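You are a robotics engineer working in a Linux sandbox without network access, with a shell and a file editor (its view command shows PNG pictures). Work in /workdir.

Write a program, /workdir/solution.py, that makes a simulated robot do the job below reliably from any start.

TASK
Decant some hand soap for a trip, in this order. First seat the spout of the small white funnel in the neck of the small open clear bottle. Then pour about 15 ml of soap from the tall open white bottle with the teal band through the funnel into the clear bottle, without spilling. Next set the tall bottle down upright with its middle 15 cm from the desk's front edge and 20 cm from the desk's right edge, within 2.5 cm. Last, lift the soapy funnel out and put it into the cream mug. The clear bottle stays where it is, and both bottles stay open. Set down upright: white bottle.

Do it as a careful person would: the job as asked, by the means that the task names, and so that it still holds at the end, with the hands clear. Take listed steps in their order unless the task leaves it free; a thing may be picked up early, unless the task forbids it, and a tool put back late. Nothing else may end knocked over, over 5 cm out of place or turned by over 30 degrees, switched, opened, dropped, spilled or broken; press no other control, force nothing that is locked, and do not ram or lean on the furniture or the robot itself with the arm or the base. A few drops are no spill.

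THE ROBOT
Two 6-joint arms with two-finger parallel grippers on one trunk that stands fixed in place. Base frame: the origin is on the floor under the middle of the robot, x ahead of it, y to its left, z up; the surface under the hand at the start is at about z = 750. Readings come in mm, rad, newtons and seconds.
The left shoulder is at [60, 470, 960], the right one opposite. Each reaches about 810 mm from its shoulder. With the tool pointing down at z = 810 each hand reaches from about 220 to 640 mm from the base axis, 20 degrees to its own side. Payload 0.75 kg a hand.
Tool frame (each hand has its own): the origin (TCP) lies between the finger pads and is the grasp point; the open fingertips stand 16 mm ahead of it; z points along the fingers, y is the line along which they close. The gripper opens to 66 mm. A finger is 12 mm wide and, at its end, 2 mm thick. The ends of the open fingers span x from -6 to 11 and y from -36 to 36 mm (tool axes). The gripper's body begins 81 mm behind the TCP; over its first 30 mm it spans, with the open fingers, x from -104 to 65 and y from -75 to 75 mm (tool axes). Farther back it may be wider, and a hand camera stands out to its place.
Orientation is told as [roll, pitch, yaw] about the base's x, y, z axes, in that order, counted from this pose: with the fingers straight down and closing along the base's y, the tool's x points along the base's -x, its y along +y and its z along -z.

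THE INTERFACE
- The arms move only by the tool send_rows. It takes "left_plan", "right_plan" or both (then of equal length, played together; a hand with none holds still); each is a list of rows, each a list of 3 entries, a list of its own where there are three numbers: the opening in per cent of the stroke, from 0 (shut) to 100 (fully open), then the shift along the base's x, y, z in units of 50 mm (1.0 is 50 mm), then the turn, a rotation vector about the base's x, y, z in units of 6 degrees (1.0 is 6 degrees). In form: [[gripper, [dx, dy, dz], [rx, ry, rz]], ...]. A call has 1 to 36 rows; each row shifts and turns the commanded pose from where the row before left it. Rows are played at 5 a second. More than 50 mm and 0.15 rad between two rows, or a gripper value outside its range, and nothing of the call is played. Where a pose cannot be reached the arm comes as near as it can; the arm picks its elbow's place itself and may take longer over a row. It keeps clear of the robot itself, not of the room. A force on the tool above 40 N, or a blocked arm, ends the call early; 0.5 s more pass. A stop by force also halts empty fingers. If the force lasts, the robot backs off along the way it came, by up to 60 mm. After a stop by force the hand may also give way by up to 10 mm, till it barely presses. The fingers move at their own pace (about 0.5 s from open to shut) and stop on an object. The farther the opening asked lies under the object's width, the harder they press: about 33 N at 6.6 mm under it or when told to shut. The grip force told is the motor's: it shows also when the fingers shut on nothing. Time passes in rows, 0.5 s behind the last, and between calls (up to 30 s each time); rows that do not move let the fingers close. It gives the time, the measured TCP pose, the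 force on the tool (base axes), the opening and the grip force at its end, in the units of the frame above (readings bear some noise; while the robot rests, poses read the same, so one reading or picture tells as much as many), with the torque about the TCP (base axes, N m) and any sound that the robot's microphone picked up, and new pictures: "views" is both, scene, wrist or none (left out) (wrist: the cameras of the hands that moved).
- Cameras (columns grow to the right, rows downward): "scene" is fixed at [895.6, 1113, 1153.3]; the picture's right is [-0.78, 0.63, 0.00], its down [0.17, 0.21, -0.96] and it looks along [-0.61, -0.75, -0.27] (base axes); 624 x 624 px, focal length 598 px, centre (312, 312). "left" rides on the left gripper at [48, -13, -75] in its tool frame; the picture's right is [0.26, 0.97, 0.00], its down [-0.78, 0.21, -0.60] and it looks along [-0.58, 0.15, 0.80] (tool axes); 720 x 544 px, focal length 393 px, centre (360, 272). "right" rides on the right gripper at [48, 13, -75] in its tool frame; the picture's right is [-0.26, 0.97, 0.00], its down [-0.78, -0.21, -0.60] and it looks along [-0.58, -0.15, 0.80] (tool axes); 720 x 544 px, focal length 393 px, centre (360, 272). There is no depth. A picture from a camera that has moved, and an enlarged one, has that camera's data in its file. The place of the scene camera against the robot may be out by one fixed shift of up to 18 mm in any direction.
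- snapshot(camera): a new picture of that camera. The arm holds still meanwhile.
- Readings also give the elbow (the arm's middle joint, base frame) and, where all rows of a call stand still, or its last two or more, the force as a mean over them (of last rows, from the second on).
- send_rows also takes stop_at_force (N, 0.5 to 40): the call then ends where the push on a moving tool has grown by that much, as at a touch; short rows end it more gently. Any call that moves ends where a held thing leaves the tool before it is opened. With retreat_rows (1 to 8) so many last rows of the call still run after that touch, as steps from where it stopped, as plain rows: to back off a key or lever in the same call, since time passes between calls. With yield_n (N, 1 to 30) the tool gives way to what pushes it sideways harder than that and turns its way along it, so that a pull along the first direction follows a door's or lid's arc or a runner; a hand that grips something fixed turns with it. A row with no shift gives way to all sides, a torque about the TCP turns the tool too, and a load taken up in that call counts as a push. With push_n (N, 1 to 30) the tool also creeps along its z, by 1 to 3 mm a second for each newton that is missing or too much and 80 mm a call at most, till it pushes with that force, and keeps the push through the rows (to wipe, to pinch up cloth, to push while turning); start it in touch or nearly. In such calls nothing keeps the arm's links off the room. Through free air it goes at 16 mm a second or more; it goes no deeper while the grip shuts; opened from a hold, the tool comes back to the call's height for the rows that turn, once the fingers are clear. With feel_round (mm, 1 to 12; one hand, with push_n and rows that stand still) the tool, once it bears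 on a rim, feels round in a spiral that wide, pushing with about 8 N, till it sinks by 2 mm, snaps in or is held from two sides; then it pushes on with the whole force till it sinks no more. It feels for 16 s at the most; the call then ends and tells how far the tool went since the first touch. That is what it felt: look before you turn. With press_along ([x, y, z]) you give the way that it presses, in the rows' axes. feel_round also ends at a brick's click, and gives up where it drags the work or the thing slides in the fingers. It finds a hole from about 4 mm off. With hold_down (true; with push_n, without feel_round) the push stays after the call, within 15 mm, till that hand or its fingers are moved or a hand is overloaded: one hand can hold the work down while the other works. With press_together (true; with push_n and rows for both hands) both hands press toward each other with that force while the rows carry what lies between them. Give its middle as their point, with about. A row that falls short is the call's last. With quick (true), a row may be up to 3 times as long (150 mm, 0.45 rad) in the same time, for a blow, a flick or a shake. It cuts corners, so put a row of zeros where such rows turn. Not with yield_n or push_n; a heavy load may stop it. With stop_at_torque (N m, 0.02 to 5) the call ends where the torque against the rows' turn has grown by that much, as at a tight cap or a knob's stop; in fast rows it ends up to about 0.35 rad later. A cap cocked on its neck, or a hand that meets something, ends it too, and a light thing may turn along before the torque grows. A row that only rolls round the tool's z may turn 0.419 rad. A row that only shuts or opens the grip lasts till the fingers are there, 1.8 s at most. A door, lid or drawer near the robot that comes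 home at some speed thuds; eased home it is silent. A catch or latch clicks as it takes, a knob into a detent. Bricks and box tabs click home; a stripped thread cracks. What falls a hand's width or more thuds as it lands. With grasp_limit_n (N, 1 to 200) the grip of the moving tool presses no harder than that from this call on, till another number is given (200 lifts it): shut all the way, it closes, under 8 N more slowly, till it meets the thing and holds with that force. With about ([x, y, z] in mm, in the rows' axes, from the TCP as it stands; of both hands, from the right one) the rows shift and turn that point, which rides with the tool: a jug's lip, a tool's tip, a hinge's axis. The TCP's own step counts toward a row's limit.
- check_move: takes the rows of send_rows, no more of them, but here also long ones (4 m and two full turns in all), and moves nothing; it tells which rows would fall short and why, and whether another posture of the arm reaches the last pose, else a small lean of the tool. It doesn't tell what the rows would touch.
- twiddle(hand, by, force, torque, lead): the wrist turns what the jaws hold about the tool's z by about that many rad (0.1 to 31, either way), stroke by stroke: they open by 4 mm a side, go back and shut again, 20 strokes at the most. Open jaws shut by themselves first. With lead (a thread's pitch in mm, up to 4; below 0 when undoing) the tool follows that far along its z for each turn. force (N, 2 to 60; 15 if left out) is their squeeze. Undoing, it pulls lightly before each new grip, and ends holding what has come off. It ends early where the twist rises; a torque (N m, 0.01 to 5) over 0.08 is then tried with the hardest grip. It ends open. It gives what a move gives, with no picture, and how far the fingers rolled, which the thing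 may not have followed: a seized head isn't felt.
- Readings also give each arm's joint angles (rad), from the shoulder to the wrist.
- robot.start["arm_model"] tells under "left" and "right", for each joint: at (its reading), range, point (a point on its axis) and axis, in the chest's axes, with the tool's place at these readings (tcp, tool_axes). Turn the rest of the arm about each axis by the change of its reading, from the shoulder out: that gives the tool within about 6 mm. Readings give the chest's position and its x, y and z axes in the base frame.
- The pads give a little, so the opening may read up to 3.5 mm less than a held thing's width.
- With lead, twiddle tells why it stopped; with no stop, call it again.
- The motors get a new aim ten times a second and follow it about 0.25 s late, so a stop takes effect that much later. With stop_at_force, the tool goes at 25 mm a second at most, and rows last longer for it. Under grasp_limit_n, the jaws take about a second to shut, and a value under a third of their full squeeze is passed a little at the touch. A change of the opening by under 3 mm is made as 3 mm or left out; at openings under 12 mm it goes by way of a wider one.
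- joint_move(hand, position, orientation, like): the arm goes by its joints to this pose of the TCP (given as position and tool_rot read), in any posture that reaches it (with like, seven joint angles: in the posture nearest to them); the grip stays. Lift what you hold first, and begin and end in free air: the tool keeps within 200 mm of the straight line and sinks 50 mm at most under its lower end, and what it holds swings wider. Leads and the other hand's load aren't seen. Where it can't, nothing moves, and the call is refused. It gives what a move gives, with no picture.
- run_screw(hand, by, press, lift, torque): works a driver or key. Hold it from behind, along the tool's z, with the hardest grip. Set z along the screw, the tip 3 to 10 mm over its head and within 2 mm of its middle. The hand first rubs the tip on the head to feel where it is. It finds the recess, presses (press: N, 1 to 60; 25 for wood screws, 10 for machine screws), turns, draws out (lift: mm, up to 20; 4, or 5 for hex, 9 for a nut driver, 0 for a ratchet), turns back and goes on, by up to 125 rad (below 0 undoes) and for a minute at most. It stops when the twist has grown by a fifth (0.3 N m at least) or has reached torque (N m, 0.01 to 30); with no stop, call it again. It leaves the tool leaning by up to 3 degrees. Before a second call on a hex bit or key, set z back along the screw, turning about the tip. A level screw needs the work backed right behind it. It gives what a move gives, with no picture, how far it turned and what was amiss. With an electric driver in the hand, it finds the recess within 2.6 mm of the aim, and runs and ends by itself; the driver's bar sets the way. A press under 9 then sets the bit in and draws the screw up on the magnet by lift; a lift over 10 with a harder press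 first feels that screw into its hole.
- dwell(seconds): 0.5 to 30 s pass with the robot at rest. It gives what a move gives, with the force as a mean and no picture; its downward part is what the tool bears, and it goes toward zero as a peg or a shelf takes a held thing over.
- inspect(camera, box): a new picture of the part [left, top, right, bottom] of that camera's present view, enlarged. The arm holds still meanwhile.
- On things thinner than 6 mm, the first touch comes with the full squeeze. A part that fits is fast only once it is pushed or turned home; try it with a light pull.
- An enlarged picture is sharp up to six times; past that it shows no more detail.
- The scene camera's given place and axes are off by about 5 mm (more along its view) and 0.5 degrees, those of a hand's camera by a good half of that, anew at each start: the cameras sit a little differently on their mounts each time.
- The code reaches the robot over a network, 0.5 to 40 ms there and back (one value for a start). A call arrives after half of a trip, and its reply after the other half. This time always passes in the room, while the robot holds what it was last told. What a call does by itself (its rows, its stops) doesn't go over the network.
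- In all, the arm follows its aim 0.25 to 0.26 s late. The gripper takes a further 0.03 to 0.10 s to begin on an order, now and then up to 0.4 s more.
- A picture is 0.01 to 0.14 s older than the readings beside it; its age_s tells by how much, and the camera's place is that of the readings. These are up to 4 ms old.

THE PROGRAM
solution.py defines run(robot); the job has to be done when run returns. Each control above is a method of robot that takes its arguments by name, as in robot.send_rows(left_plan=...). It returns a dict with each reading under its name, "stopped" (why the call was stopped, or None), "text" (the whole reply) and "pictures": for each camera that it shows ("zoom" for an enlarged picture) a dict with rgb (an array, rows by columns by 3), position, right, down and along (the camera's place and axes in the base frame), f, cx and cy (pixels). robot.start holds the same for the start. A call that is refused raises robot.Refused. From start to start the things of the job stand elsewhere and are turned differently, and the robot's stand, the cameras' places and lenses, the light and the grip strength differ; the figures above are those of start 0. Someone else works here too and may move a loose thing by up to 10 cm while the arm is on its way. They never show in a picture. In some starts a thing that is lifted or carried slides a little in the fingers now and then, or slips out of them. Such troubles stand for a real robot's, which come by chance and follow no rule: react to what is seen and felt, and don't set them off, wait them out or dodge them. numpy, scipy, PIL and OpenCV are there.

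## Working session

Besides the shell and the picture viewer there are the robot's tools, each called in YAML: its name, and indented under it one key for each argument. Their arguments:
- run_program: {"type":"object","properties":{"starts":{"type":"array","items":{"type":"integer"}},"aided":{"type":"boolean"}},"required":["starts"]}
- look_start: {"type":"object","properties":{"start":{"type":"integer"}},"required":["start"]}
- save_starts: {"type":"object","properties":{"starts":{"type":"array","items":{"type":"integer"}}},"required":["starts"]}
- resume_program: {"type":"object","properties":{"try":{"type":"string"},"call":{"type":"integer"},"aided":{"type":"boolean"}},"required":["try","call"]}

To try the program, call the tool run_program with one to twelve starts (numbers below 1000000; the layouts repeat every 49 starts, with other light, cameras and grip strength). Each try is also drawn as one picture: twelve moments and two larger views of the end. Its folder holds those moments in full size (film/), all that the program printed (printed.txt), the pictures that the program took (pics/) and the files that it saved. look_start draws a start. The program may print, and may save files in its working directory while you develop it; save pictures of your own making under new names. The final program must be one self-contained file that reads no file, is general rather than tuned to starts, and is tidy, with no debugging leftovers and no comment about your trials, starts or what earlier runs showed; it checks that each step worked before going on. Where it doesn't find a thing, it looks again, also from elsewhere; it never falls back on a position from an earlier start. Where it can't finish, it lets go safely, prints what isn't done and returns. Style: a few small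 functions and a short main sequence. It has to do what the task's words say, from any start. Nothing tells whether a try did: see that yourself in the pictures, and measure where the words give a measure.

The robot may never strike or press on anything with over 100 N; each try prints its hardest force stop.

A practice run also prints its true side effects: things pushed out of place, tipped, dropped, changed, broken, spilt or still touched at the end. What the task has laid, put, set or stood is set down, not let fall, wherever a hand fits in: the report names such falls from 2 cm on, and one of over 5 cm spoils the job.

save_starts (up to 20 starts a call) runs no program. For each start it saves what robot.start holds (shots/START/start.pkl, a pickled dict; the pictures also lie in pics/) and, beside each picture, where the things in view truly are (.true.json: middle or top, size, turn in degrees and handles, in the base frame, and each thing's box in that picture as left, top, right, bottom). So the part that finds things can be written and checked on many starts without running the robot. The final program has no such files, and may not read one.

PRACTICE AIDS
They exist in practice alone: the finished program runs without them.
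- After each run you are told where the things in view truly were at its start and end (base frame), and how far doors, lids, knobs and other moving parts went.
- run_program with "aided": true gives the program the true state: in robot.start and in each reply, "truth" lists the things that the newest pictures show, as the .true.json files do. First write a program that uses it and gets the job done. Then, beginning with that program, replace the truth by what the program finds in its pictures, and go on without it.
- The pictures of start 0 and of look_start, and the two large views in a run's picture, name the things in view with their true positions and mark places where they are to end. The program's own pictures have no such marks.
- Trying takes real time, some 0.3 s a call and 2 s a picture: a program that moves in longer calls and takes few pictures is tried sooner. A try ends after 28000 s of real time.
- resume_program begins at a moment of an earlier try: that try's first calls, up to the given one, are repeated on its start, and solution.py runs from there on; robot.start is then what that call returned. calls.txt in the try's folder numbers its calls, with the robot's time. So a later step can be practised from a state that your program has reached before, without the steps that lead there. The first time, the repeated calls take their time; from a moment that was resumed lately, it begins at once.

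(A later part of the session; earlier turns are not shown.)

```bash
cd /workdir; ls; ls src dev runs | head -150; wc -l src/*.py; cat src/a_geometry.py src/b_arm.py
```

```text
dev
notes.txt
pics
runs
shots
solution.py
src
start0
dev:
b_arm_twobend.py
core0.py
debug.py
e1.py
e10.py
e11.py
e12.py
e13.py
e14.py
e2.py
e3.py
e4.py
e5.py
e6.py
e7.py
e8.py
e9.py
f1.py
f2.py
fake.py
g1.py
g2.py
g3.py
geo.py
h1.py
h2.py
h3.py
k1.py
kin.py
last.sh
lg.py
m.png
m2.png
mk.sh
mont.py
motion.py
plot.py
sim.py
sim2.py
t1.py
t10.py
t2.py
t3.py
t4.py
t5.py
t6.py
t7.py
t8.py
t9.py
table.py
vision.py

runs:
004_start1
005_start1
006_start1
007_start1
008_start1
009_start2
010_start1
011_start1
012_start1
013_start1
014_start1
015_start1
016_start1
017_start1
018_start1
019_start1
020_start1
021_start1
022_start1
023_start1
024_start1
025_start0
025_start12
025_start15
025_start21
025_start27
025_start3
025_start39
025_start9
026_start12
026_start21
026_start3
027_start20
027_start3

src:
a_geometry.py
b_arm.py
c_vision.py
d_room.py
e_steps.py
   82 src/a_geometry.py
  134 src/b_arm.py
  256 src/c_vision.py
  145 src/d_room.py
  139 src/e_steps.py
  756 total
"""Decant hand soap: seat the funnel, pour 15 ml, set the tall bottle down, put the funnel into the mug.

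Lengths are in mm, poses are 4 x 4 matrices in the base frame. All places come from the hand cameras.
"""
import itertools
from collections import namedtuple

import cv2
import numpy as np
from scipy.ndimage import (gaussian_filter, gaussian_filter1d, map_coordinates, maximum_filter1d, minimum_filter1d,
                           uniform_filter1d)
from scipy.optimize import least_squares
from scipy.spatial.transform import Rotation

DESK = 750.0
STAND_FRONT, STAND_TOP = 165.0, 833.0  # the plate that the arms stand on
X, Y, UP = np.eye(3)
DOWN = np.diag([-1.0, 1.0, -1.0])


class Trouble(Exception):
    """A step did not work."""


# ---------------------------------------------------------------- geometry

def length(v):
    return np.linalg.norm(v, axis=-1)


def unit(v):
    return v / length(v)[..., None]


def spin(axis, angle=1.0):
    """Rotation matrices about an axis, for one angle or an array of them."""
    vectors = np.nan_to_num(np.asarray(angle, float)[..., None] * axis)
    return Rotation.from_rotvec(vectors.reshape(-1, 3)).as_matrix().reshape(vectors.shape + (3,))


def turn_between(a, b):
    return Rotation.from_matrix(b[:3, :3] @ a[:3, :3].T).as_rotvec()


def pose(position=(0, 0, 0), axes=np.eye(3)):
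    out = np.zeros(np.broadcast_shapes(np.shape(position)[:-1], np.shape(axes)[:-2]) + (4, 4))
    out[..., :3, :3], out[..., :3, 3], out[..., 3, 3] = axes, position, 1
    return out


def carry(frame, points):
    """Points of a frame, told in the frame's parent."""
    return np.asarray(points, float) @ np.swapaxes(frame[..., :3, :3], -1, -2) + (
        frame[..., None, :3, 3] if np.ndim(points) > 1 else frame[..., :3, 3])


def raised(frame, height):
    return pose(np.multiply.outer(height, UP)) @ frame


def backed(frame, distance):
    return frame @ pose(np.multiply.outer(distance, -UP))


def heading(yaw):
    return spin(UP, np.radians(yaw))[..., 0]


def tool(yaw, lean):
    """Tool axes leaning from straight down toward a heading (degrees), with the camera underneath."""
    return spin(UP, np.radians(yaw)) @ spin(-Y, np.radians(lean)) @ DOWN


def between(a, b, steps):
    share = np.arange(1, steps + 1) / steps
    return pose(a[:3, 3] + np.outer(share, b[:3, 3] - a[:3, 3]), spin(turn_between(a, b), share) @ a[:3, :3])


def combinations(*choices):
    return [np.array(column, float) for column in zip(*itertools.product(*choices))]


# ---------------------------------------------------------------- arms

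JOINTS = [0, 1, 3, 4, 5, 6]
UPPER_ARM, FOREARM, HAND = np.array([59.5, 0.0, 300.0]), 300.0, 199.7
PLAY = np.array([1.5, 21.0, 6.0, 1.0, 1.5, 1.0]) / 1000  # how far an aim must lead each joint to overcome friction
OPEN = 66.0
FINGER_BALLS = np.array([(4, 2, 10, 7), (3, 5, -6, 11), (1, 10, -26, 18), (0, 16, -54, 27)], float)
BODY_BALLS = np.array([(0, 50, -95, 30), (0, -50, -95, 30), (0, 0, -100, 38), (50, 0, -85, 24), (-82, 0, -118, 32),
                       (-45, 0, -140, 28), (0, 0, -150, 42), (0, 0, -200, 42)], float)


def both_fingers(parts, opening):
    """Rows (x, y from the inner face, z, ...) of one finger, for both fingers in the tool frame."""
    one = parts + np.eye(parts.shape[1])[1] * opening / 2
    return np.vstack([one, one * (1 - 2 * np.eye(parts.shape[1])[1])])


class Arm:
    """Kinematics and motion of one arm. Angles and poses are the real ones: the readings plus the joints' offsets."""

    def __init__(self, robot, hand):
        self.robot, self.hand = robot, hand
        self.side = 1 if hand == 'left' else -1
        model = robot.start['arm_model'][hand]
        self.shoulder = np.add(model['point'][1], robot.start['chest position'])
        self.limits = np.array(model['range'])[JOINTS]
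        self.signs = np.array([-self.side, 1, 1, -self.side, 1, -self.side])
        self.offset, self.grip = np.zeros(6), 100.0
        self.holds, self.held, self.width = None, None, 0  # what is in the fingers, its pose in the tool frame, the grip's width
        self.read(robot.start)
        self.mount = np.linalg.inv(self.pose) @ picture_pose(robot.start['pictures'][hand])
        self.aim, self.slack = self.q, np.zeros(6)

    def links(self, q):
        """Elbow, wrist and the tool's pose for joint angles."""
        a = np.moveaxis(q * self.signs, -1, 0)
        upper = spin(UP, a[0]) @ spin(Y, a[1])
        fore = upper @ spin(Y, a[2])
        axes = fore @ spin(UP, a[3]) @ spin(Y, a[4]) @ spin(UP, a[5])
        elbow = self.shoulder + upper @ UPPER_ARM
        wrist = elbow + FOREARM * fore[..., 2]
        return elbow, wrist, pose(wrist + HAND * axes[..., 2], axes)

    def joints(self, frame):
        """Joint angles for tool poses, with the wrist always bent the same way; NaN out of reach."""
        x, y, z = np.moveaxis(frame[..., :3, 3] - HAND * frame[..., :3, 2] - self.shoulder, -1, 0)
        upper, crook = length(UPPER_ARM), np.arctan2(UPPER_ARM[0], UPPER_ARM[2])
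        cosine = (x * x + y * y + z * z - upper ** 2 - FOREARM ** 2) / (2 * upper * FOREARM)
        fold = np.arccos(np.where(np.abs(cosine) < 1, cosine, np.nan))
        base = np.arctan2(y, x)
        lift = np.arctan2(np.hypot(x, y), z) - np.arctan2(FOREARM * np.sin(fold), upper + FOREARM * np.cos(fold))
        m = spin(-Y, lift + fold) @ spin(-UP, base) @ frame[..., :3, :3]
        return np.stack([base, lift - crook, fold + crook, np.arctan2(m[..., 1, 2], m[..., 0, 2]),
                         np.arccos(np.clip(m[..., 2, 2], -1, 1)), np.arctan2(m[..., 2, 1], -m[..., 2, 0])], -1) * self.signs

    def ease(self, q):
        """How far (rad) postures are from joint limits, a stretched elbow, a straight wrist and self-contact."""
        q = q - self.offset
        limit = np.minimum(q - self.limits[:, 0], self.limits[:, 1] - q).min(-1) - 0.06
        others = (q[..., 2] - 0.72, q[..., 4] - 0.22, 1.45 + q[..., 4] * np.cos(q[..., 5]))
        return np.nan_to_num(np.min([limit, *others], 0), nan=-1.0)

    def balls(self, q):
        """Balls (x, y, z, radius) that cover the fingers, the hand, the forearm and what is held."""
        elbow, wrist, frame = self.links(np.nan_to_num(q))
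        hand = np.vstack([both_fingers(FINGER_BALLS, self.opening), BODY_BALLS])
        if self.holds:
            hand = np.vstack([hand, *(np.r_[carry(self.held, z * UP), r] for r, z in self.holds.balls)])
        fore = wrist[..., None, :] + (elbow - wrist)[..., None, :] * np.array([[0.2], [0.45], [0.7], [1.0]])
        centres = np.concatenate([carry(frame, hand[:, :3]), fore], -2)
        return np.concatenate([centres, np.broadcast_to(np.r_[hand[:, 3], [40] * 4][:, None], centres[..., :1].shape)], -1)

    def read(self, reply):
        self.time, self.opening = reply['time_s'], reply[self.hand + '_opening']
        axes = Rotation.from_euler('xyz', reply[self.hand + '_tool_rot']).as_matrix() @ DOWN
        self.q = self.joints(pose(reply[self.hand + '_position'], axes)) + self.offset
        self.pose = self.links(self.q)[2]

    def play(self, aims, rest=0, **options):
        """Send joint aims as rows."""
        rows, frames = [], self.links(np.array([self.aim, *aims]) - self.offset)[2]
        for a, b in zip(frames, frames[1:]):
            shift, turn = b[:3, 3] - a[:3, 3], turn_between(a, b)
            n = int(max(length(shift) / 49, length(turn) / 0.148)) + 1
            rows += [[self.grip, (shift / 50 / n).tolist(), (np.degrees(turn) / 6 / n).tolist()]] * n
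        rows += [[self.grip, [0, 0, 0], [0, 0, 0]]] * rest
        for i in range(0, len(rows), 36):
            reply = self.robot.send_rows(**{self.hand + '_plan': rows[i:i + 36]}, **options)
            self.read(reply)
            slipped = self.holds and self.opening < self.width - 6
            if reply['stopped'] or slipped:
                self.aim, self.slack, self.holds = self.q, np.zeros(6), None if slipped else self.holds
                raise Trouble(reply['stopped'] or 'what was held slipped out')
        self.aim = aims[-1] if len(aims) else self.aim

    def follow(self, path, rest=0):
        """Go through joint postures, leading each joint by its play."""
        sag, aims = self.aim - self.q - self.slack, []
        for q, step in zip(path, np.diff([self.q, *path], axis=0)):
            self.slack = np.clip(self.slack + PLAY * step / 0.0006, -PLAY, PLAY)
            aims.append(q + sag + self.slack)
        self.play(aims, rest)

    def trace(self, frames, rest=0):
        """Go through tool poses, one per row."""
        path = self.joints(frames)
        if self.ease(path).min() < -0.15 or np.abs(np.diff([self.q, *path], axis=0)).max() > 0.6:
            raise Trouble(f'the {self.hand} arm cannot follow its path')
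        self.follow(path, rest)

    def move(self, goal, step=25.0, within=None):
        """Go straight to a pose at so many mm a row, then correct till it is within so many mm."""
        span = max(length(goal[:3, 3] - self.pose[:3, 3]), 300 * length(turn_between(self.pose, goal)))
        self.trace(between(self.pose, goal, int(span / step) + 1))
        for _ in range(6 if within else 0):
            if max(length(goal[:3, 3] - self.pose[:3, 3]), 70 * length(turn_between(self.pose, goal))) < within:
                break
            self.trace(goal[None])

    def glide(self, way):
        """Go through a few joint postures, straight in joint space."""
        self.follow(np.vstack([np.linspace(a, b, int((np.abs(b - a) * [14, 14, 12, 8, 9, 8]).max()) + 2)[1:]
                               for a, b in zip(way, way[1:])]))

    def set_opening(self, mm, squeeze=200):
        self.grip = float(np.clip(mm / OPEN * 100, 0, 100))
        self.play([], 1, grasp_limit_n=squeeze)
        self.play([], 3)



    def calibrate(self, offset, mount):
        self.offset, self.mount, self.q, self.aim = offset, mount, self.q + offset, self.aim + offset
        self.pose = self.links(self.q)[2]
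```

```bash
cd /workdir; cat src/c_vision.py
```

```text
# ---------------------------------------------------------------- seeing

# A round thing, all as (radius, height): its profile, its open rims, and cylinders and balls that cover it.
Shape = namedtuple('Shape', 'name profile rims bulk balls')
FUNNEL = Shape('funnel', ((5, 0), (5, 24), (25.5, 53), (25.5, 58)), ((25.5, 58), (24.5, 58)), ((26, 58),), ((6, 6), (26, 52)))
CLEAR = Shape('clear bottle', ((12.5, 1), (13.8, 3), (13.8, 57), (8.3, 67), (8.3, 78)), ((8.8, 78), (8.1, 78)), ((15, 78),), ())
TALL = Shape('tall bottle', ((33, 0), (35, 3), (35, 132), (13.5, 163), (13.5, 180)), ((13.5, 180), (12.5, 180)),
             ((35, 150), (14, 180)), ((40, 28), (38, 62), (38, 95), (37, 125), (15, 170)))
MUG = Shape('mug', ((36, 0), (39, 4), (39, 95)), ((39, 95), (35, 95)), ((39, 95), (78, 88)), ())


class View:
    """A picture of a hand camera; free marks the part that the fingers do not hide."""

    def __init__(self, picture, arm):
        self.arm, self.q, self.opening = arm, arm.q - arm.offset, arm.opening
        self.f, self.centre = picture['f'], np.array([picture['cx'], picture['cy']]) - 0.5
        self.light = cv2.GaussianBlur(picture['rgb'].astype(np.float32), (0, 0), 0.7)
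        self.place()

    def place(self):
        """Take the camera's pose from the arm's present calibration."""
        self.tool = self.arm.links(self.q + self.arm.offset)[2]
        self.camera = self.tool @ self.arm.mount
        self.eye, self.free = self.camera[:3, 3], np.ones(self.light.shape[:2], np.float32)
        for finger in both_fingers(finger_edges([-1, 75]).reshape(-1, 3), self.opening).reshape(2, -1, 3):
            self.hide(carry(self.tool, finger))

    def hide(self, points):
        """Mark what lies behind a convex body as hidden."""
        if np.min((points - self.eye) @ self.camera[:3, 2]) > 2:
            cv2.fillConvexPoly(self.free, cv2.convexHull(self.project(points).astype(np.int32)), 0.0)

    def project(self, points):
        seen = (points - self.eye) @ self.camera[:3, :3]
        return self.centre + self.f * seen[..., :2] / np.maximum(seen[..., 2:], 1.0)

    def rays(self, pixels):
        """Directions to pixels, in the camera's frame."""
        return unit(np.c_[(pixels - self.centre) / self.f, np.ones(len(pixels))])


def finger_edges(back):
    """The four long edges of a finger so far behind its tip, with y counted from the tip's inner face."""
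    tip = np.array([(9.0, 1.1, 16), (9.0, 0, 16), (-0.9, 0, 16), (-0.9, 1.1, 16)])
    return tip + np.multiply.outer(back, [(0.2, 0.44, -1), (0.2, 0.09, -1), (-0.34, 0.09, -1), (-0.34, 0.44, -1)])


def sample(image, pixels):
    """Values of an image at any array of pixels; zero outside."""
    flat = np.resize(pixels.astype(np.float32), (pixels.size // 2000 + 1, 1000, 2))
    values = cv2.remap(image, flat, None, cv2.INTER_LINEAR).reshape((-1,) + image.shape[2:])
    return values[:pixels.size // 2].reshape(pixels.shape[:-1] + image.shape[2:])


def skin(shape, place):
    """Points all round a shape."""
    return carry(place, np.vstack([(r + 1) * heading(np.arange(0, 360, 15)) + z * UP for r, z in shape.profile]))


def picture_pose(picture):
    return pose(picture['position'], Rotation.from_matrix(np.transpose([picture[k] for k in ('right', 'down', 'along')])).as_matrix())


def outline(shape, eye, step):
    """Points and tangents of the edges of a shape that show from an eye, in the shape's frame."""
    def circle(r, z):
        around = heading(np.linspace(0, 360, max(12, int(2 * np.pi * r / step)), endpoint=False))
        return r * around + z * UP, np.cross(UP, around)
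    parts = [circle(r, z) for r, z in shape.profile[:-1]]
    for (r0, z0), (r1, z1) in zip(shape.profile, shape.profile[1:]):
        cosine = (r0 + (r0 - r1) / (z1 - z0) * (z0 - eye[2])) / (length(eye[:2]) + 1e-6)
        for side in (-1, 1) if abs(cosine) < 1 else ():
            out = heading(np.degrees(np.arctan2(eye[1], eye[0]) + side * np.arccos(cosine)))
            edge = (r1 - r0) * out + (z1 - z0) * UP
            n = int(length(edge) / step) + 1
            parts.append((r0 * out + z0 * UP + np.outer((np.arange(n) + 0.5) / n, edge), np.tile(unit(edge), (n, 1))))
    points, tangents = map(np.vstack, zip(*parts))
    reach = np.geomspace(0.6, 200, 30)
    line = points[:, None] + unit(eye - points)[:, None] * np.r_[-reach, reach][:, None]
    radii, heights = np.transpose(shape.profile)
    shows = np.all(length(line[..., :2]) > np.interp(line[..., 2], heights, radii, left=0, right=0) - 0.15, 1)
    return map(np.vstack, zip((points[shows], tangents[shows]), *(circle(r, z) for r, z in shape.rims)))


def edge_scan(view, shape, place, reach):
    """Edge strength along the normals of an outline in half pixels, and how the outline moves with the place."""
    height = shape.profile[-1][1]
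    scale = view.f / length(view.eye - carry(place, UP * height / 2))
    local, tangents = outline(shape, carry(np.linalg.inv(place), view.eye), max(height / 60, 3 / scale))
    pixels = view.project(carry(place, local))
    along = unit(view.project(carry(place, local + 0.1 * tangents)) - pixels + 1e-9)
    normal = along[:, ::-1] * [1, -1]
    shift = np.stack([np.sum((view.project(carry(place, local + e)) - pixels) * normal, 1) * 20 for e in np.eye(3) / 10], 1)
    tilt = np.cross(local - height * UP, shift)[:, :2]
    half = int(reach * scale) + 8
    scan = pixels[:, None] + normal[:, None] * np.arange(-half, half + 0.1, 0.5)[:, None]
    light = np.mean([sample(view.light, scan + along[:, None] * s) for s in range(-2, 3)], 0)
    slope = np.sqrt(np.mean(np.gradient(light, 0.5, axis=1) ** 2, -1))
    seen = minimum_filter1d(sample(view.free, scan), 9) > 0.99
    edge = slope ** 2 / (slope ** 2 + 4) * (slope / (maximum_filter1d(slope, 7) + 1e-6)) ** 2
    return np.where(seen, edge - 0.7 * uniform_filter1d(edge, 25), 0.1), slope * seen, np.c_[shift, tilt]


def best_step(scans, sigma, share, done):
    """The change of place that lays the outlines on most edges, by a shrinking random search."""
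    rng, moves = np.random.default_rng(0), np.vstack([scan[2] for scan in scans])
    tries = rng.normal(size=(2500, 5)) * sigma * share
    for blur in np.geomspace(max(share * np.sqrt(np.mean((moves * sigma) ** 2) / 5), 1.5), 1.0, 6):
        score = -0.5 * np.sum(((tries + done) / sigma) ** 2, 1)
        for edge, _, move in scans:
            columns = np.clip(tries @ move.T + edge.shape[1] / 2, 0, edge.shape[1] - 1).astype(int)
            score += gaussian_filter1d(edge, blur)[np.arange(len(edge)), columns].sum(1)
        elite = tries[np.argsort(-score)[:30]]
        cover = np.linalg.inv(moves.T @ moves / len(moves) / blur ** 2 + np.diag(16 / (share * sigma) ** 2))
        tries = np.vstack([elite, np.repeat(elite, 25, 0) + rng.normal(size=(750, 5)) @ np.linalg.cholesky(cover).T])
    return elite[0]


def last_step(scans, sigma, done):
    """The change of place that brings the outlines nearest to the edges beside them, by least squares."""
    slope = np.vstack([s[:, s.shape[1] // 2 - 4:s.shape[1] // 2 + 5] for _, s, _ in scans])
    moves, peak = np.vstack([scan[2] for scan in scans]), 1 + np.argmax(slope[:, 1:-1], 1)
    a, b, c = (slope[np.arange(len(peak)), peak + i] for i in (-1, 0, 1))
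    miss = peak - 4 + np.clip((c - a) / (2 * (2 * b - a - c) + 1e-6), -0.5, 0.5)
    trust, step = (b >= np.maximum(a, c)) * (a * c > 0) * b ** 2 / (b ** 2 + 4) / 4, np.zeros(5)
    for _ in range(3):
        weighted = moves.T * trust / (1 + ((miss - moves @ step) / 1.5) ** 2)
        step = np.linalg.solve(weighted @ moves + np.diag(sigma ** -2), weighted @ miss - done / sigma ** 2)
    return step


def fit(views, shape, place, spread, lean=0.02):
    """The place of a shape near a guess (spread in mm, lean in rad), and how well its edges show there (0 to 1)."""
    sigma, done = np.r_[np.broadcast_to(spread, 3), lean, lean] + 1e-6, np.zeros(5)
    top = pose(UP * shape.profile[-1][1])
    for share in (1.0, 0.3, 0, 0):
        scans = [edge_scan(view, shape, place, 2.5 * share * sigma[:3].max()) for view in views]
        step = best_step(scans, sigma, share, done) if share else last_step(scans, sigma, done)
        done, place = done + step, place @ top @ pose(step[:3], spin(np.r_[step[3:], 0])) @ np.linalg.inv(top)
    seen = np.concatenate([slope[:, 16] > 0 for _, slope, _ in scans])
    edges = np.concatenate([edge[:, 15:18].max(1) for edge, _, _ in scans])
    return place, edges[seen].sum() / max(seen.sum(), len(seen) / 2)


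def edge_directions(view, blur):
    """Edge strength with its direction as a doubled angle, so that edges add up whichever side is the bright one."""
    slope = (cv2.Sobel(view.light, cv2.CV_32F, 1, 0) + 1j * cv2.Sobel(view.light, cv2.CV_32F, 0, 1)) / 8
    square = np.mean(slope ** 2, -1) * cv2.erode(view.free, np.ones((7, 7)))
    square /= gaussian_filter(np.abs(square), 2.5) + 1.5
    return gaussian_filter(square, blur) - 0.6 * gaussian_filter(square, 3 * blur)


def agreement(view, shape, places, grid):
    """For many places at once: how well the outline of a shape lies along edges, and how much of it is in view."""
    middle = UP * shape.profile[-1][1] / 2
    eyes = np.einsum('nji,nj->ni', places[:, :3, :3], view.eye - places[:, :3, 3]) - middle
    facing = places @ pose(axes=spin(UP, np.arctan2(eyes[:, 1], eyes[:, 0])))
    kinds = np.rint(12 * np.arccos(unit(eyes)[:, 2])) + 100 * np.rint(3 * np.log(length(eyes)))
    shown = sample(view.free, view.project(carry(places, middle))) > 0
    field = edge_directions(view, max(1.2, 0.45 * grid * view.f / np.median(length(eyes))))
    field, result = np.dstack([field.real, field.imag, view.free]).astype(np.float32), np.zeros((2, len(places)))
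    for kind in np.unique(kinds[shown]):
        which = np.flatnonzero(shown & (kinds == kind))
        eye = np.mean([length(eyes[which, :2]), 0 * which, eyes[which, 2]], 1) + middle
        points, tangents = outline(shape, eye, middle[2] / 5)
        pixels = view.project(carry(facing[which], points))
        u, v = np.moveaxis(unit(view.project(carry(facing[which], points + 0.1 * tangents)) - pixels + 1e-9), -1, 0)
        real, imaginary, free = np.moveaxis(sample(field, pixels), -1, 0)
        result[:, which] = np.mean([real * (v * v - u * u) - imaginary * 2 * u * v, free], -1)
    return result


def search(views, shape, places, grid=4):
    """The best of many places for a shape over all views, and how well it shows there."""
    total, weight = sum(agreement(view, shape, places, grid) for view in views)
    score = total / (weight + 0.3 * np.sqrt(len(views)))
    return places[np.argmax(score)], score.max()


def desk_corner(views):
    """The front right corner of the desk: where two edges meet at which its bright top ends."""
    grid = np.stack(np.broadcast_arrays(np.arange(40, 460, 2.0)[:, None], np.arange(-600, -150, 2.0), DESK), -1)
    steps, weight = np.zeros((2,) + grid.shape[:2]), 0.3
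    for view in views:
        past_stand = grid[..., 0] + (view.eye[0] - grid[..., 0]) * (STAND_TOP - DESK) / (view.eye[2] - DESK) > STAND_FRONT
        free = cv2.erode(sample(view.free, view.project(grid)) * past_stand, np.ones((5, 5)))
        light = gaussian_filter(np.log(sample(view.light.min(-1), view.project(grid)) + 10), 1)
        steps, weight = steps + free * np.tanh(6 * np.array(np.gradient(light))), weight + free
    front, right = (uniform_filter1d(step / weight, 70, axis=axis, origin=-35) for step, axis in zip(steps, (1, 0)))
    both = np.minimum(front, right) + 0.2 * (front + right)
    return grid.reshape(-1, 3)[np.argmax(both)], both.max()


# ---------------------------------------------------------------- calibration

def camera_shift(views):
    """How far a camera sits off its nominal mount, from the outline of the dark fingers in front of it."""
    bright = np.max([view.light.max(-1) / np.percentile(view.light.max(-1), 90) for view in views], 0)
    dark, view = (bright < 0.45).astype(np.uint8), views[0]
    depth = cv2.distanceTransform(dark, cv2.DIST_L2, 5) - cv2.distanceTransform(1 - dark, cv2.DIST_L2, 5)
    edges, tip = finger_edges(np.linspace(2, 30, 10)), finger_edges(0)
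    points = both_fingers(np.vstack([edges[:, 0], edges[:, 2], np.linspace(tip[1], tip[2], 10)[1:-1]]), view.opening)

    def misfit(shift):
        pixels = view.project(carry(view.tool, points - shift))
        return np.r_[map_coordinates(depth, pixels.T[::-1], order=1, mode='nearest'), shift / 3]
    starts = np.transpose(combinations(*[np.arange(-9, 10, 3)] * 3))
    return least_squares(misfit, min(starts, key=lambda shift: np.abs(misfit(shift)).sum()), loss='soft_l1').x


def matches(views):
    """Features that two views share: the numbers of the views and the rays to them in each camera's frame."""
    sift, features, rows = cv2.SIFT_create(1500, contrastThreshold=0.02), [], []
    for view in views:
        grey = cv2.normalize(view.light.mean(-1), None, 0, 255, cv2.NORM_MINMAX, cv2.CV_8U)
        points, words = sift.detectAndCompute(grey, cv2.erode(view.free, np.ones((25, 25))).astype(np.uint8))
        features.append((view.rays(np.reshape([p.pt for p in points], (-1, 2)) - 0.25), words))
    for (i, (a, words)), (j, (b, others)) in itertools.combinations(enumerate(features), 2):
        if min(len(a), len(b)) > 10:
            pairs = cv2.BFMatcher().knnMatch(words, others, k=2)
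            rows += [(i, j, a[m.queryIdx], b[m.trainIdx]) for m, second in pairs if m.distance < 0.7 * second.distance][:80]
    if len(rows) < 100:
        raise Trouble('the cameras show too little')
    return map(np.array, zip(*rows))


def calibrate(arms, views):
    """Find the joint offsets and camera mounts with which all views agree and the desk has its known height."""
    first, second, a, b = matches(views)
    mounts = {arm: pose(camera_shift([view for view in views if view.arm is arm])) @ arm.mount for arm in arms}
    usual = np.array([0.015, 0.006, 0.006, 0.04, 0.03, 0.045, 0.005, 0.005, 0.005])

    def settings(x):
        return {arm: (p[:6], mounts[arm] @ pose(axes=spin(p[6:]))) for arm, p in zip(arms, x.reshape(-1, 9) * usual)}

    def misfit(x):
        chosen = settings(x)
        cameras = np.array([view.arm.links(view.q + chosen[view.arm][0])[2] @ chosen[view.arm][1] for view in views])
        u, v = (np.einsum('nij,nj->ni', cameras[k, :3, :3], rays) for k, rays in ((first, a), (second, b)))
        base, across = cameras[second, :3, 3] - cameras[first, :3, 3], np.cross(u, v)
        apart = np.sum(base * across, 1) / np.hypot(length(np.cross(base, u)), length(np.cross(base, v)))
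        height = cameras[first, 2, 3] + u[:, 2] * np.sum(np.cross(base, v) * across, 1) / length(across) ** 2
        return np.r_[apart * views[0].f, (height - DESK) * length(across)]
    x = np.zeros(9 * len(arms))
    for tolerance in np.geomspace(40, 1.2, 16):
        miss = misfit(x)
        weight = 0.3 / tolerance / (1 + (miss / tolerance) ** 2)
        slopes = np.array([(misfit(x + e / 1000) - miss) * 1000 * weight for e in np.eye(len(x))])
        x -= np.linalg.solve(slopes @ slopes.T + np.eye(len(x)), slopes @ (miss * weight) + x)
    for arm, setting in settings(x).items():
        arm.calibrate(*setting)
    for view in views:
        view.place()
    return np.median(np.abs(misfit(x)[:len(a)]))
```

```bash
cd /workdir; cat src/d_room.py src/e_steps.py; cat dev/debug.py dev/mk.sh dev/e13.py dev/e14.py dev/lg.py
```

```text
# ---------------------------------------------------------------- the room

# Tool poses (x, y, z, yaw, lean) of the left arm that overlook the desk; the right arm mirrors them. It waits in the last.
SURVEY = [(300, 90, 1050, -35, -12), (380, 120, 1060, -110, 0), (410, 280, 1070, -70, 8), (330, 270, 1080, 25, -18),
          (400, 430, 1080, -115, -10), (250, 400, 1090, -35, 0)]
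YAWS = np.arange(-180.0, 180, 10)
LYING = np.radians(69)  # the tilt of the funnel when it lies on its side


class Room:
    """The arms and the known places of the things; plans ways between them and looks at them."""

    def __init__(self, robot):
        self.robot, self.places, self.corner = robot, {}, None
        self.left, self.right = self.arms = Arm(robot, 'left'), Arm(robot, 'right')

    def other(self, arm):
        return self.right if arm is self.left else self.left

    def holder(self, shape):
        return next((arm for arm in self.arms if arm.holds is shape), None)

    def clearance(self, arm, balls, skip=()):
        """Least gap between balls and the desk, the stand, the things, the other arm and the desk's crowded back."""
        centres, (x, _, z, radius) = balls[..., :3], np.moveaxis(balls, -1, 0)
        back = self.places[CLEAR][0, 3] if CLEAR in self.places else -np.inf
        gaps = [z - DESK, np.maximum(x - STAND_FRONT, z - STAND_TOP), np.maximum(back + 70 - x, z - DESK - 105),
                np.maximum(back + 150 - x, z - DESK - 210)]
        for shape, place in self.places.items():
            if shape not in skip:
                local = carry(np.linalg.inv(place), centres)
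                gaps += [np.hypot(np.maximum(length(local[..., :2]) - r, 0), np.maximum(np.abs(local[..., 2] - h / 2) - h / 2, 0))
                         for r, h in shape.bulk]
        if self.other(arm) not in skip:
            gaps += [length(centres - ball[:3]) - ball[3] - 10 for ball in self.other(arm).balls(self.other(arm).q)]
        return (np.min(gaps, 0) - radius).min(-1)

    def margin(self, arm, paths, skip=()):
        """How much room paths of tool poses (..., steps, 4, 4) leave, to things and to the arm's limits."""
        q = arm.joints(paths)
        room = np.minimum(self.clearance(arm, arm.balls(q), skip), 20 + 100 * arm.ease(q)).min(-1)
        return np.where(np.all(np.abs(np.diff(q, axis=-2)) < 0.8, (-1, -2)), room, -99)

    def travel(self, arm, goal, skip=()):
        """Go to a tool pose by the shortest of many ways that leaves room."""
        end = arm.joints(goal)
        if arm.ease(end) < -0.15:
            raise Trouble(f'the {arm.hand} arm does not reach')
        rng = np.random.default_rng(0)
        detours = (rng.normal(size=(160, 2, 6)) * [0.3, 0.25, 0.3, 0, 0, 0] + [0, -0.4, 0.15, 0, 0, 0]) * np.linspace(0, 1.3, 160)[:, None, None]
        vias = arm.q + rng.uniform([0, 0.7], [0.3, 1], (160, 2))[..., None] * (end - arm.q) + detours
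        vias = vias[(arm.ease(vias).min(1) > 0) | (np.arange(160) == 0)]
        ways = np.stack(np.broadcast_arrays(arm.q, vias[:, 0], vias[:, 1], end), 1)
        q = np.linspace(ways[:, :-1], ways[:, 1:], 14, axis=2)
        gaps, spans = self.clearance(arm, arm.balls(q), skip), length(np.diff(ways, axis=1)[..., :3])
        best = np.argmin(np.sum(spans * (1 + np.mean(np.maximum(35 - gaps, 0) ** 2, -1) / 10), 1))
        if gaps[best].min() < min(gaps[best, 0, 0], gaps[best, -1, -1], 10) - 5:
            raise Trouble(f'the {arm.hand} arm has no free way')
        arm.glide(ways[best])

    def park(self, arm, shift=0, post=SURVEY[-1]):
        x, y, z, yaw, lean = post
        self.travel(arm, pose([x + shift, y * arm.side, z], tool((yaw + shift / 2) * arm.side, lean)))

    def viewpoint(self, arm, target, distance, elevation, cost=lambda yaw: 0):
        """Take a camera to where it has a free sight of a point."""
        yaw, rise, span, off = combinations(YAWS, elevation + np.array([-5, 0, 6, 14]), distance * np.array([1, 1.2, 1.45]), (19, 34))
        axes = tool(yaw, 90 - rise - off)
        sight = np.einsum('nij,nj->ni', axes @ arm.mount[:3, :3], spin(X, np.radians(36.5 - off))[..., 2])
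        frames = pose(target - span[:, None] * sight - axes @ arm.mount[:3, 3], axes)
        line = target - sight[:, None] * np.arange(50, distance, 15)[:, None]
        free = self.clearance(arm, np.concatenate([line, np.zeros_like(line[..., :1])], -1), [CLEAR, FUNNEL])
        room = np.minimum(self.margin(arm, frames[:, None]), free + 5)
        best = np.argmax(np.minimum(room, 30) - 0.5 * np.abs(rise - elevation) - 25 * span / distance - cost(yaw))
        if room[best] < 8:
            raise Trouble(f'the {arm.hand} camera has no place to look from')
        note('viewpoint', arm.hand, yaw[best], rise[best], span[best], off[best], room[best])
        self.travel(arm, frames[best])
        return yaw[best]

    def look(self, arm, points=None):
        """A new picture of a hand camera, enlarged round some points if given."""
        if points is None:
            return View(self.robot.snapshot(camera=arm.hand)['pictures'][arm.hand], arm)
        whole = View(self.robot.start['pictures'][arm.hand], arm)
        pixels, size = whole.project(points), np.array(whole.free.shape[::-1])
        box = np.r_[np.clip(pixels.min(0) - 25, 0, size - 100), np.clip(pixels.max(0) + 25, 100, size)]
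        return View(self.robot.inspect(camera=arm.hand, box=box.astype(int).tolist())['pictures']['zoom'], arm)

    def see(self, view, shape, spread, lean=0.01):
        """Correct the place of a thing from a view."""
        place, score = fit([view], shape, self.places[shape], spread, lean)
        note('see', shape.name, place, score)
        if score < 0.2:
            raise Trouble(f'the {shape.name} is not where it was')
        self.places[shape] = place
        return place

    def see_held(self, arm):
        """Correct the pose of what an arm holds from its own camera."""
        place, score = fit([self.look(arm)], arm.holds, arm.pose @ arm.held, 3, 0.04)
        note('held', np.linalg.inv(arm.pose) @ place, score)
        if score > 0.2:
            arm.held = np.linalg.inv(arm.pose) @ place


def resting_places(shape):
    """Batches of poses in which a thing may be on the desk, the usual ones first."""
    x, y = combinations(range(180, 660, 4), range(-380, 540, 4))
    yield pose(np.c_[x, y, np.full_like(x, DESK)])
    if shape is FUNNEL:
        x, y, yaw = combinations(range(180, 660, 6), range(-380, 540, 6), range(0, 360, 15))
        lying = pose(np.c_[x, y, np.full_like(x, DESK + 24)], spin(UP, np.radians(yaw)) @ spin(Y, LYING)) @ pose(-54 * UP)
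        yield np.concatenate([lying, pose(lying[::24, :3, 3] * [1, 1, 0] + (DESK + 58) * UP, DOWN)])


def survey(room, shapes):
    """Look over the desk for some things, from further places till all are found. The first time, calibrate the arms."""
    views, missing = [], list(shapes)
    arms = [arm for arm in room.arms if not arm.holds]
    for shift in (0, 40, -35):
        for arm in arms[::-1]:
            room.park(arm)
        for arm, post in itertools.product(arms, SURVEY):
            room.park(arm, shift, post)
            views.append(room.look(arm))
        if room.corner is None:
            note('calibration', calibrate(arms, views), *[np.degrees(arm.offset) for arm in arms])
            room.corner, score = desk_corner(views)
            note('corner', room.corner, score)
        for shape in list(missing):
            room.places.pop(shape, None)
            for view, (known, place) in itertools.product(views, room.places.items()):
                view.hide(skin(known, place)) if known in (TALL, MUG) else None
            for places in resting_places(shape):
                place, score = search(views, shape, places)
                note('search', shape.name, place, score)
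                if score > 0.2:
                    room.places[shape] = place
                    missing.remove(shape)
                    break
        if not missing:
            return
    raise Trouble('cannot find the ' + ' and the '.join(shape.name for shape in missing))

# ---------------------------------------------------------------- handling

BAND, NECK = 55.5, 170.5  # the heights at which the funnel and the tall bottle are gripped
MOUTH, SEATED = 78.0, 52.0  # the clear bottle's height, and that of the spout's tip when the funnel sits in it


def grips(height, yaw, lean, ahead):
    """Tool poses in a thing's frame that put the middle of the fingers, so far ahead of the TCP, on its axis."""
    return pose(height * UP, tool(yaw, lean)) @ pose([-3.5, 0, -ahead])


def comings(frames):
    """For tool poses at a thing, the paths that come in along the fingers and leave upward."""
    return np.stack([backed(frames, 70), backed(frames, 35), frames, raised(frames, 55)], -3)


def pick(room, arm, shape, grip, width, squeeze):
    """Steer the open hand to a grip on a thing, looking again at each stage, and close it."""
    room.travel(arm, backed(room.places[shape] @ grip, 70))
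    for distance, spread in ((40, 8), (18, 4), (0, 3), (0, 2)):
        place = room.see(room.look(arm), shape, spread)
        arm.move(backed(place @ grip, distance), 10, within=3 if distance else 1.2)
    held = np.linalg.inv(arm.pose) @ place
    arm.set_opening(0, squeeze)
    note('shut', arm.opening, held)
    if abs(arm.opening - width) > 4:
        raise Trouble(f'the fingers missed the {shape.name}')
    arm.holds, arm.held, arm.width = shape, held, arm.opening
    del room.places[shape]
    room.see_held(arm)


def release(room, arm, away):
    """Let go of what an arm holds and go to a pose clear of it."""
    room.places[arm.holds], arm.holds = arm.pose @ arm.held, None
    arm.set_opening(arm.opening + 6)
    arm.set_opening(OPEN)
    arm.move(away, 10)


def pick_funnel(room, target, tilt, lean_wanted, ahead):
    """Take the funnel with the arm and the grip that leave most room, both here and over a target thing."""
    yaw, lean = np.meshgrid(YAWS, np.arange(10.0, 71, 5))
    choices, options = grips(BAND, yaw, lean, ahead), []
    for arm in room.arms:
        skip = [FUNNEL, room.other(arm)]
        here = room.margin(arm, comings(room.places[FUNNEL] @ choices), skip + [CLEAR] * is_seated(room))
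        there = room.margin(arm, comings(raised(room.places[target], SEATED) @ choices), skip + [target]).max(1)
        there = maximum_filter1d(there, tilt // 5 + 1, origin=tilt // 10, mode='nearest')
        space = np.minimum(np.minimum(here, there[:, None]), 25)
        worth = space + here / 10 - 0.3 * np.abs(lean - lean_wanted) + 5 * arm.side
        options.append((worth.max(), space.flat[worth.argmax()], worth.argmax(), arm.side, arm))
    _, space, best, _, arm = max(options)
    note('funnel grip', arm.hand, yaw.flat[best], lean.flat[best], space)
    if space < 3:
        raise Trouble('the funnel is out of reach')
    room.park(room.other(arm))
    pick(room, arm, FUNNEL, choices.reshape(-1, 4, 4)[best], 51, 12)
    return arm


def upright(arm, point, yaws):
    """Tool poses that hold the held thing upright with its foot on a point, for some turns about its axis."""
    return pose(point, spin(UP, np.radians(yaws))) @ np.linalg.inv(arm.held)


def is_seated(room):
    miss = carry(np.linalg.inv(room.places[CLEAR]), room.places[FUNNEL][:3, 3]) - SEATED * UP
    return bool(length(miss[:2]) < 7 and abs(miss[2]) < 9 and room.places[FUNNEL][2, 2] > 0.97)


# ---------------------------------------------------------------- step 1: the funnel into the neck

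def spout_and_mouth(room, arm, spread):
    """The other arm's view of the held funnel and the clear bottle, and their places in it."""
    guesses = {FUNNEL: arm.pose @ arm.held, CLEAR: room.places[CLEAR]}
    view = room.look(room.other(arm), np.vstack([skin(*item) for item in guesses.items()]))
    (funnel, a), (bottle, b) = (fit([view], shape, place, spread) for shape, place in guesses.items())
    note('pair', funnel, a, bottle, b)
    if min(a, b) < 0.2:
        raise Trouble('cannot see the spout over the neck')
    return view, funnel[:3, 3], carry(bottle, MOUTH * UP)


def sight_neck(room, arm):
    """Look from two sides; gives the neck's mouth as the second view has to see the spout's tip to be in it."""
    target = carry(room.places[CLEAR], MOUTH * UP)
    first = room.viewpoint(room.other(arm), target, 210, 35)
    view, tip, mouth = spout_and_mouth(room, arm, 5)
    side = unit(np.cross(UP, mouth - view.eye))
    aside = (tip - mouth) @ side
    room.viewpoint(room.other(arm), target, 210, 35, lambda yaw: 60 * np.cos(np.radians(yaw - first)) ** 4)
    view, tip, mouth = spout_and_mouth(room, arm, 5)
    sight = unit(mouth - view.eye)
    note('depth fix', ((tip - mouth) @ side - aside) / (sight @ side))
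    return mouth + sight * ((tip - mouth) @ side - aside) / (sight @ side)


def lower_spout(room, arm, mouth):
    """Lower the spout into the neck in small steps; where it lands on the rim, lift it and aim again."""
    expected, stalls = np.inf, 0
    for _ in range(60):
        miss = spout_and_mouth(room, arm, 3)[1] - mouth
        height, aside = miss[2], length(miss[:2])
        note('miss', miss, expected)
        if height < SEATED - MOUTH + 4:
            return
        stalls = stalls + 1 if -5 < height < 2 and height > expected + 1.5 else 0
        if stalls > 1 or (height < 2 and aside > 3 and height > -6):
            wanted = 10
        elif height > 5 or aside > 0.8 and height > 1.5:
            wanted = max(height - 5, 3)
        else:
            wanted = max(height - (3 if height > -6 else 8), SEATED - MOUTH + 2)
        arm.move(pose(np.r_[-miss[:2] * (height > -3), wanted - height]) @ arm.pose, 3)
        expected = wanted
    raise Trouble('the spout does not go into the neck')


def seat_funnel(room):
    if not room.holder(FUNNEL):
        if is_seated(room):
            return
        arm = pick_funnel(room, CLEAR, 0, 30, 9)
        arm.move(raised(arm.pose, 40), 10)
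    arm = room.holder(FUNNEL)
    frames = upright(arm, carry(room.places[CLEAR], SEATED * UP), YAWS)
    seat = frames[np.argmax(room.margin(arm, comings(frames), [CLEAR, room.other(arm)]))]
    room.travel(arm, raised(seat, 60))
    room.see_held(arm)
    arm.move(raised(seat, 44), 6, within=2)
    lower_spout(room, arm, sight_neck(room, arm))
    release(room, arm, backed(arm.pose, 60))
    view = room.look(room.other(arm), np.vstack([skin(shape, room.places[shape]) for shape in (FUNNEL, CLEAR)]))
    room.see(view, CLEAR, 3)
    room.see(view, FUNNEL, 4, 0.05)
    if not is_seated(room):
        raise Trouble('the funnel does not sit in the neck')
import pickle,time as _time
np.set_printoptions(precision=1,suppress=True,linewidth=200)
LOG=[]; TRUTH={}; CALLS=[0]
def note(*a):
    def f(v):
        if isinstance(v,np.ndarray) and v.shape==(4,4): return f'{v[:3,3]} ax{(100*v[:2,2])}' + (' z%.2f'%v[2,2] if v[2,2]<.9 else '')
        return f'{v:.2f}' if isinstance(v,(float,np.floating)) else str(v)
    NOTES.write(f'{CALLS[0]:3d} '+' '.join(map(f,a))+'\n'); NOTES.flush()
NOTES=open('notes.txt','w')
NAMES={'small funnel':'funnel','travel spray bottle':'clear','soap refill bottle':'tall','mug':'mug'}
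class Spy:
    def __init__(self,robot): self.r=robot; self.start=robot.start; self.Refused=robot.Refused; self.last=None
    def __getattr__(self,n):
        def call(**k):
            r=getattr(self.r,n)(**k); CALLS[0]+=1
            if r.get('stopped'): note('STOPPED',r['stopped'])
            if 'left_position' in r: self.reply=r
            for t in r.get('truth') or []:
                if t['name'] in NAMES:
                    v=(t['centre'],t.get('tilt'))
                    if TRUTH.get(t['name'])!=v: note('      true',NAMES[t['name']],*v)
                    TRUTH[t['name']]=v
            return r
        return call
_View=View
class View(_View):
    def __init__(self,picture,arm):
        super().__init__(picture,arm)
        if picture is not arm.robot.start['pictures'][arm.hand]:
            LOG.append(dict(call=CALLS[0],hand=arm.hand,q=self.q,opening=self.opening,offset=arm.offset,mount=arm.mount,holds=arm.holds and arm.holds.name,held=arm.held,pic=dict(picture,rgb=cv2.imencode('.png',picture['rgb'])[1])))
_run=run
def run(robot):
    try: _run(Spy(robot))
    finally: pickle.dump(LOG,open('log.pkl','wb'))
#!/bin/sh
cd /workdir; cat src/[a-e]_*.py $1 dev/debug.py > solution.py; python3 -m pyflakes solution.py 2>/dev/null; python3 -c "import solution"
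def run(robot):
    room=Room(robot); survey(room,[TALL,MUG,CLEAR,FUNNEL])
    try: seat_funnel(room)
    except Trouble as e: print(e); note('TROUBLE',e)
def run(robot):
    room=Room(robot); survey(room,[TALL,MUG,CLEAR,FUNNEL]); D=[]
    for shape,arm,el in ((CLEAR,room.right,30),(FUNNEL,room.left,35),(MUG,room.left,50),(TALL,room.right,30)):
        y=999
        for k in range(2):
            y=room.viewpoint(arm,carry(room.places[shape],UP*shape.profile[-1][1]*.6),300 if shape is TALL else 220,el,lambda yaw: 60*np.cos(np.radians(yaw-y))**4*k)
            room.see(room.look(arm,skin(shape,room.places[shape])),shape,5)
        room.park(arm)
    for arm,g in ((room.left,pose([490,-30,1010],tool(-45,45))),(room.left,pose([420,130,990],tool(-45,25))),(room.right,pose([450,-80,1020],tool(15,85)))):
        room.travel(arm,g); base=arm.aim.copy(); sc=np.array([.25,1,.5,.4,.4,.4])
        for a in np.r_[0:31:3,30:-31:-3,-30:31:3]:
            arm.play([base+sc*a/1000]); D.append((arm.aim.copy(),arm.q.copy()))
        room.park(arm)
    pickle.dump(D,open('play.pkl','wb'))
exec(open('/workdir/dev/h1.py').read().split("def calibrated")[0])
def load(run,raw=False):
    s=int(run.split('start')[1].strip('/')); log=pickle.load(open(f'runs/{run}/log.pkl','rb'))
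    rb=Fake(s%49); arms=[Arm(rb,'left'),Arm(rb,'right')]; V=[]
    for a in arms:
        l=[l for l in log if l['hand']==a.hand][0 if raw else -1]; a.offset=l['offset']; a.mount=l['mount']
    for l in log:
        a=arms[l['hand']=='right']; a.q=l['q']+a.offset; a.opening=l['opening']
        v=View(dict(l['pic'],rgb=cv2.imdecode(l['pic']['rgb'],1)),a); v.call=l['call']; v.l=l; V.append(v)
    return s,arms,V
```

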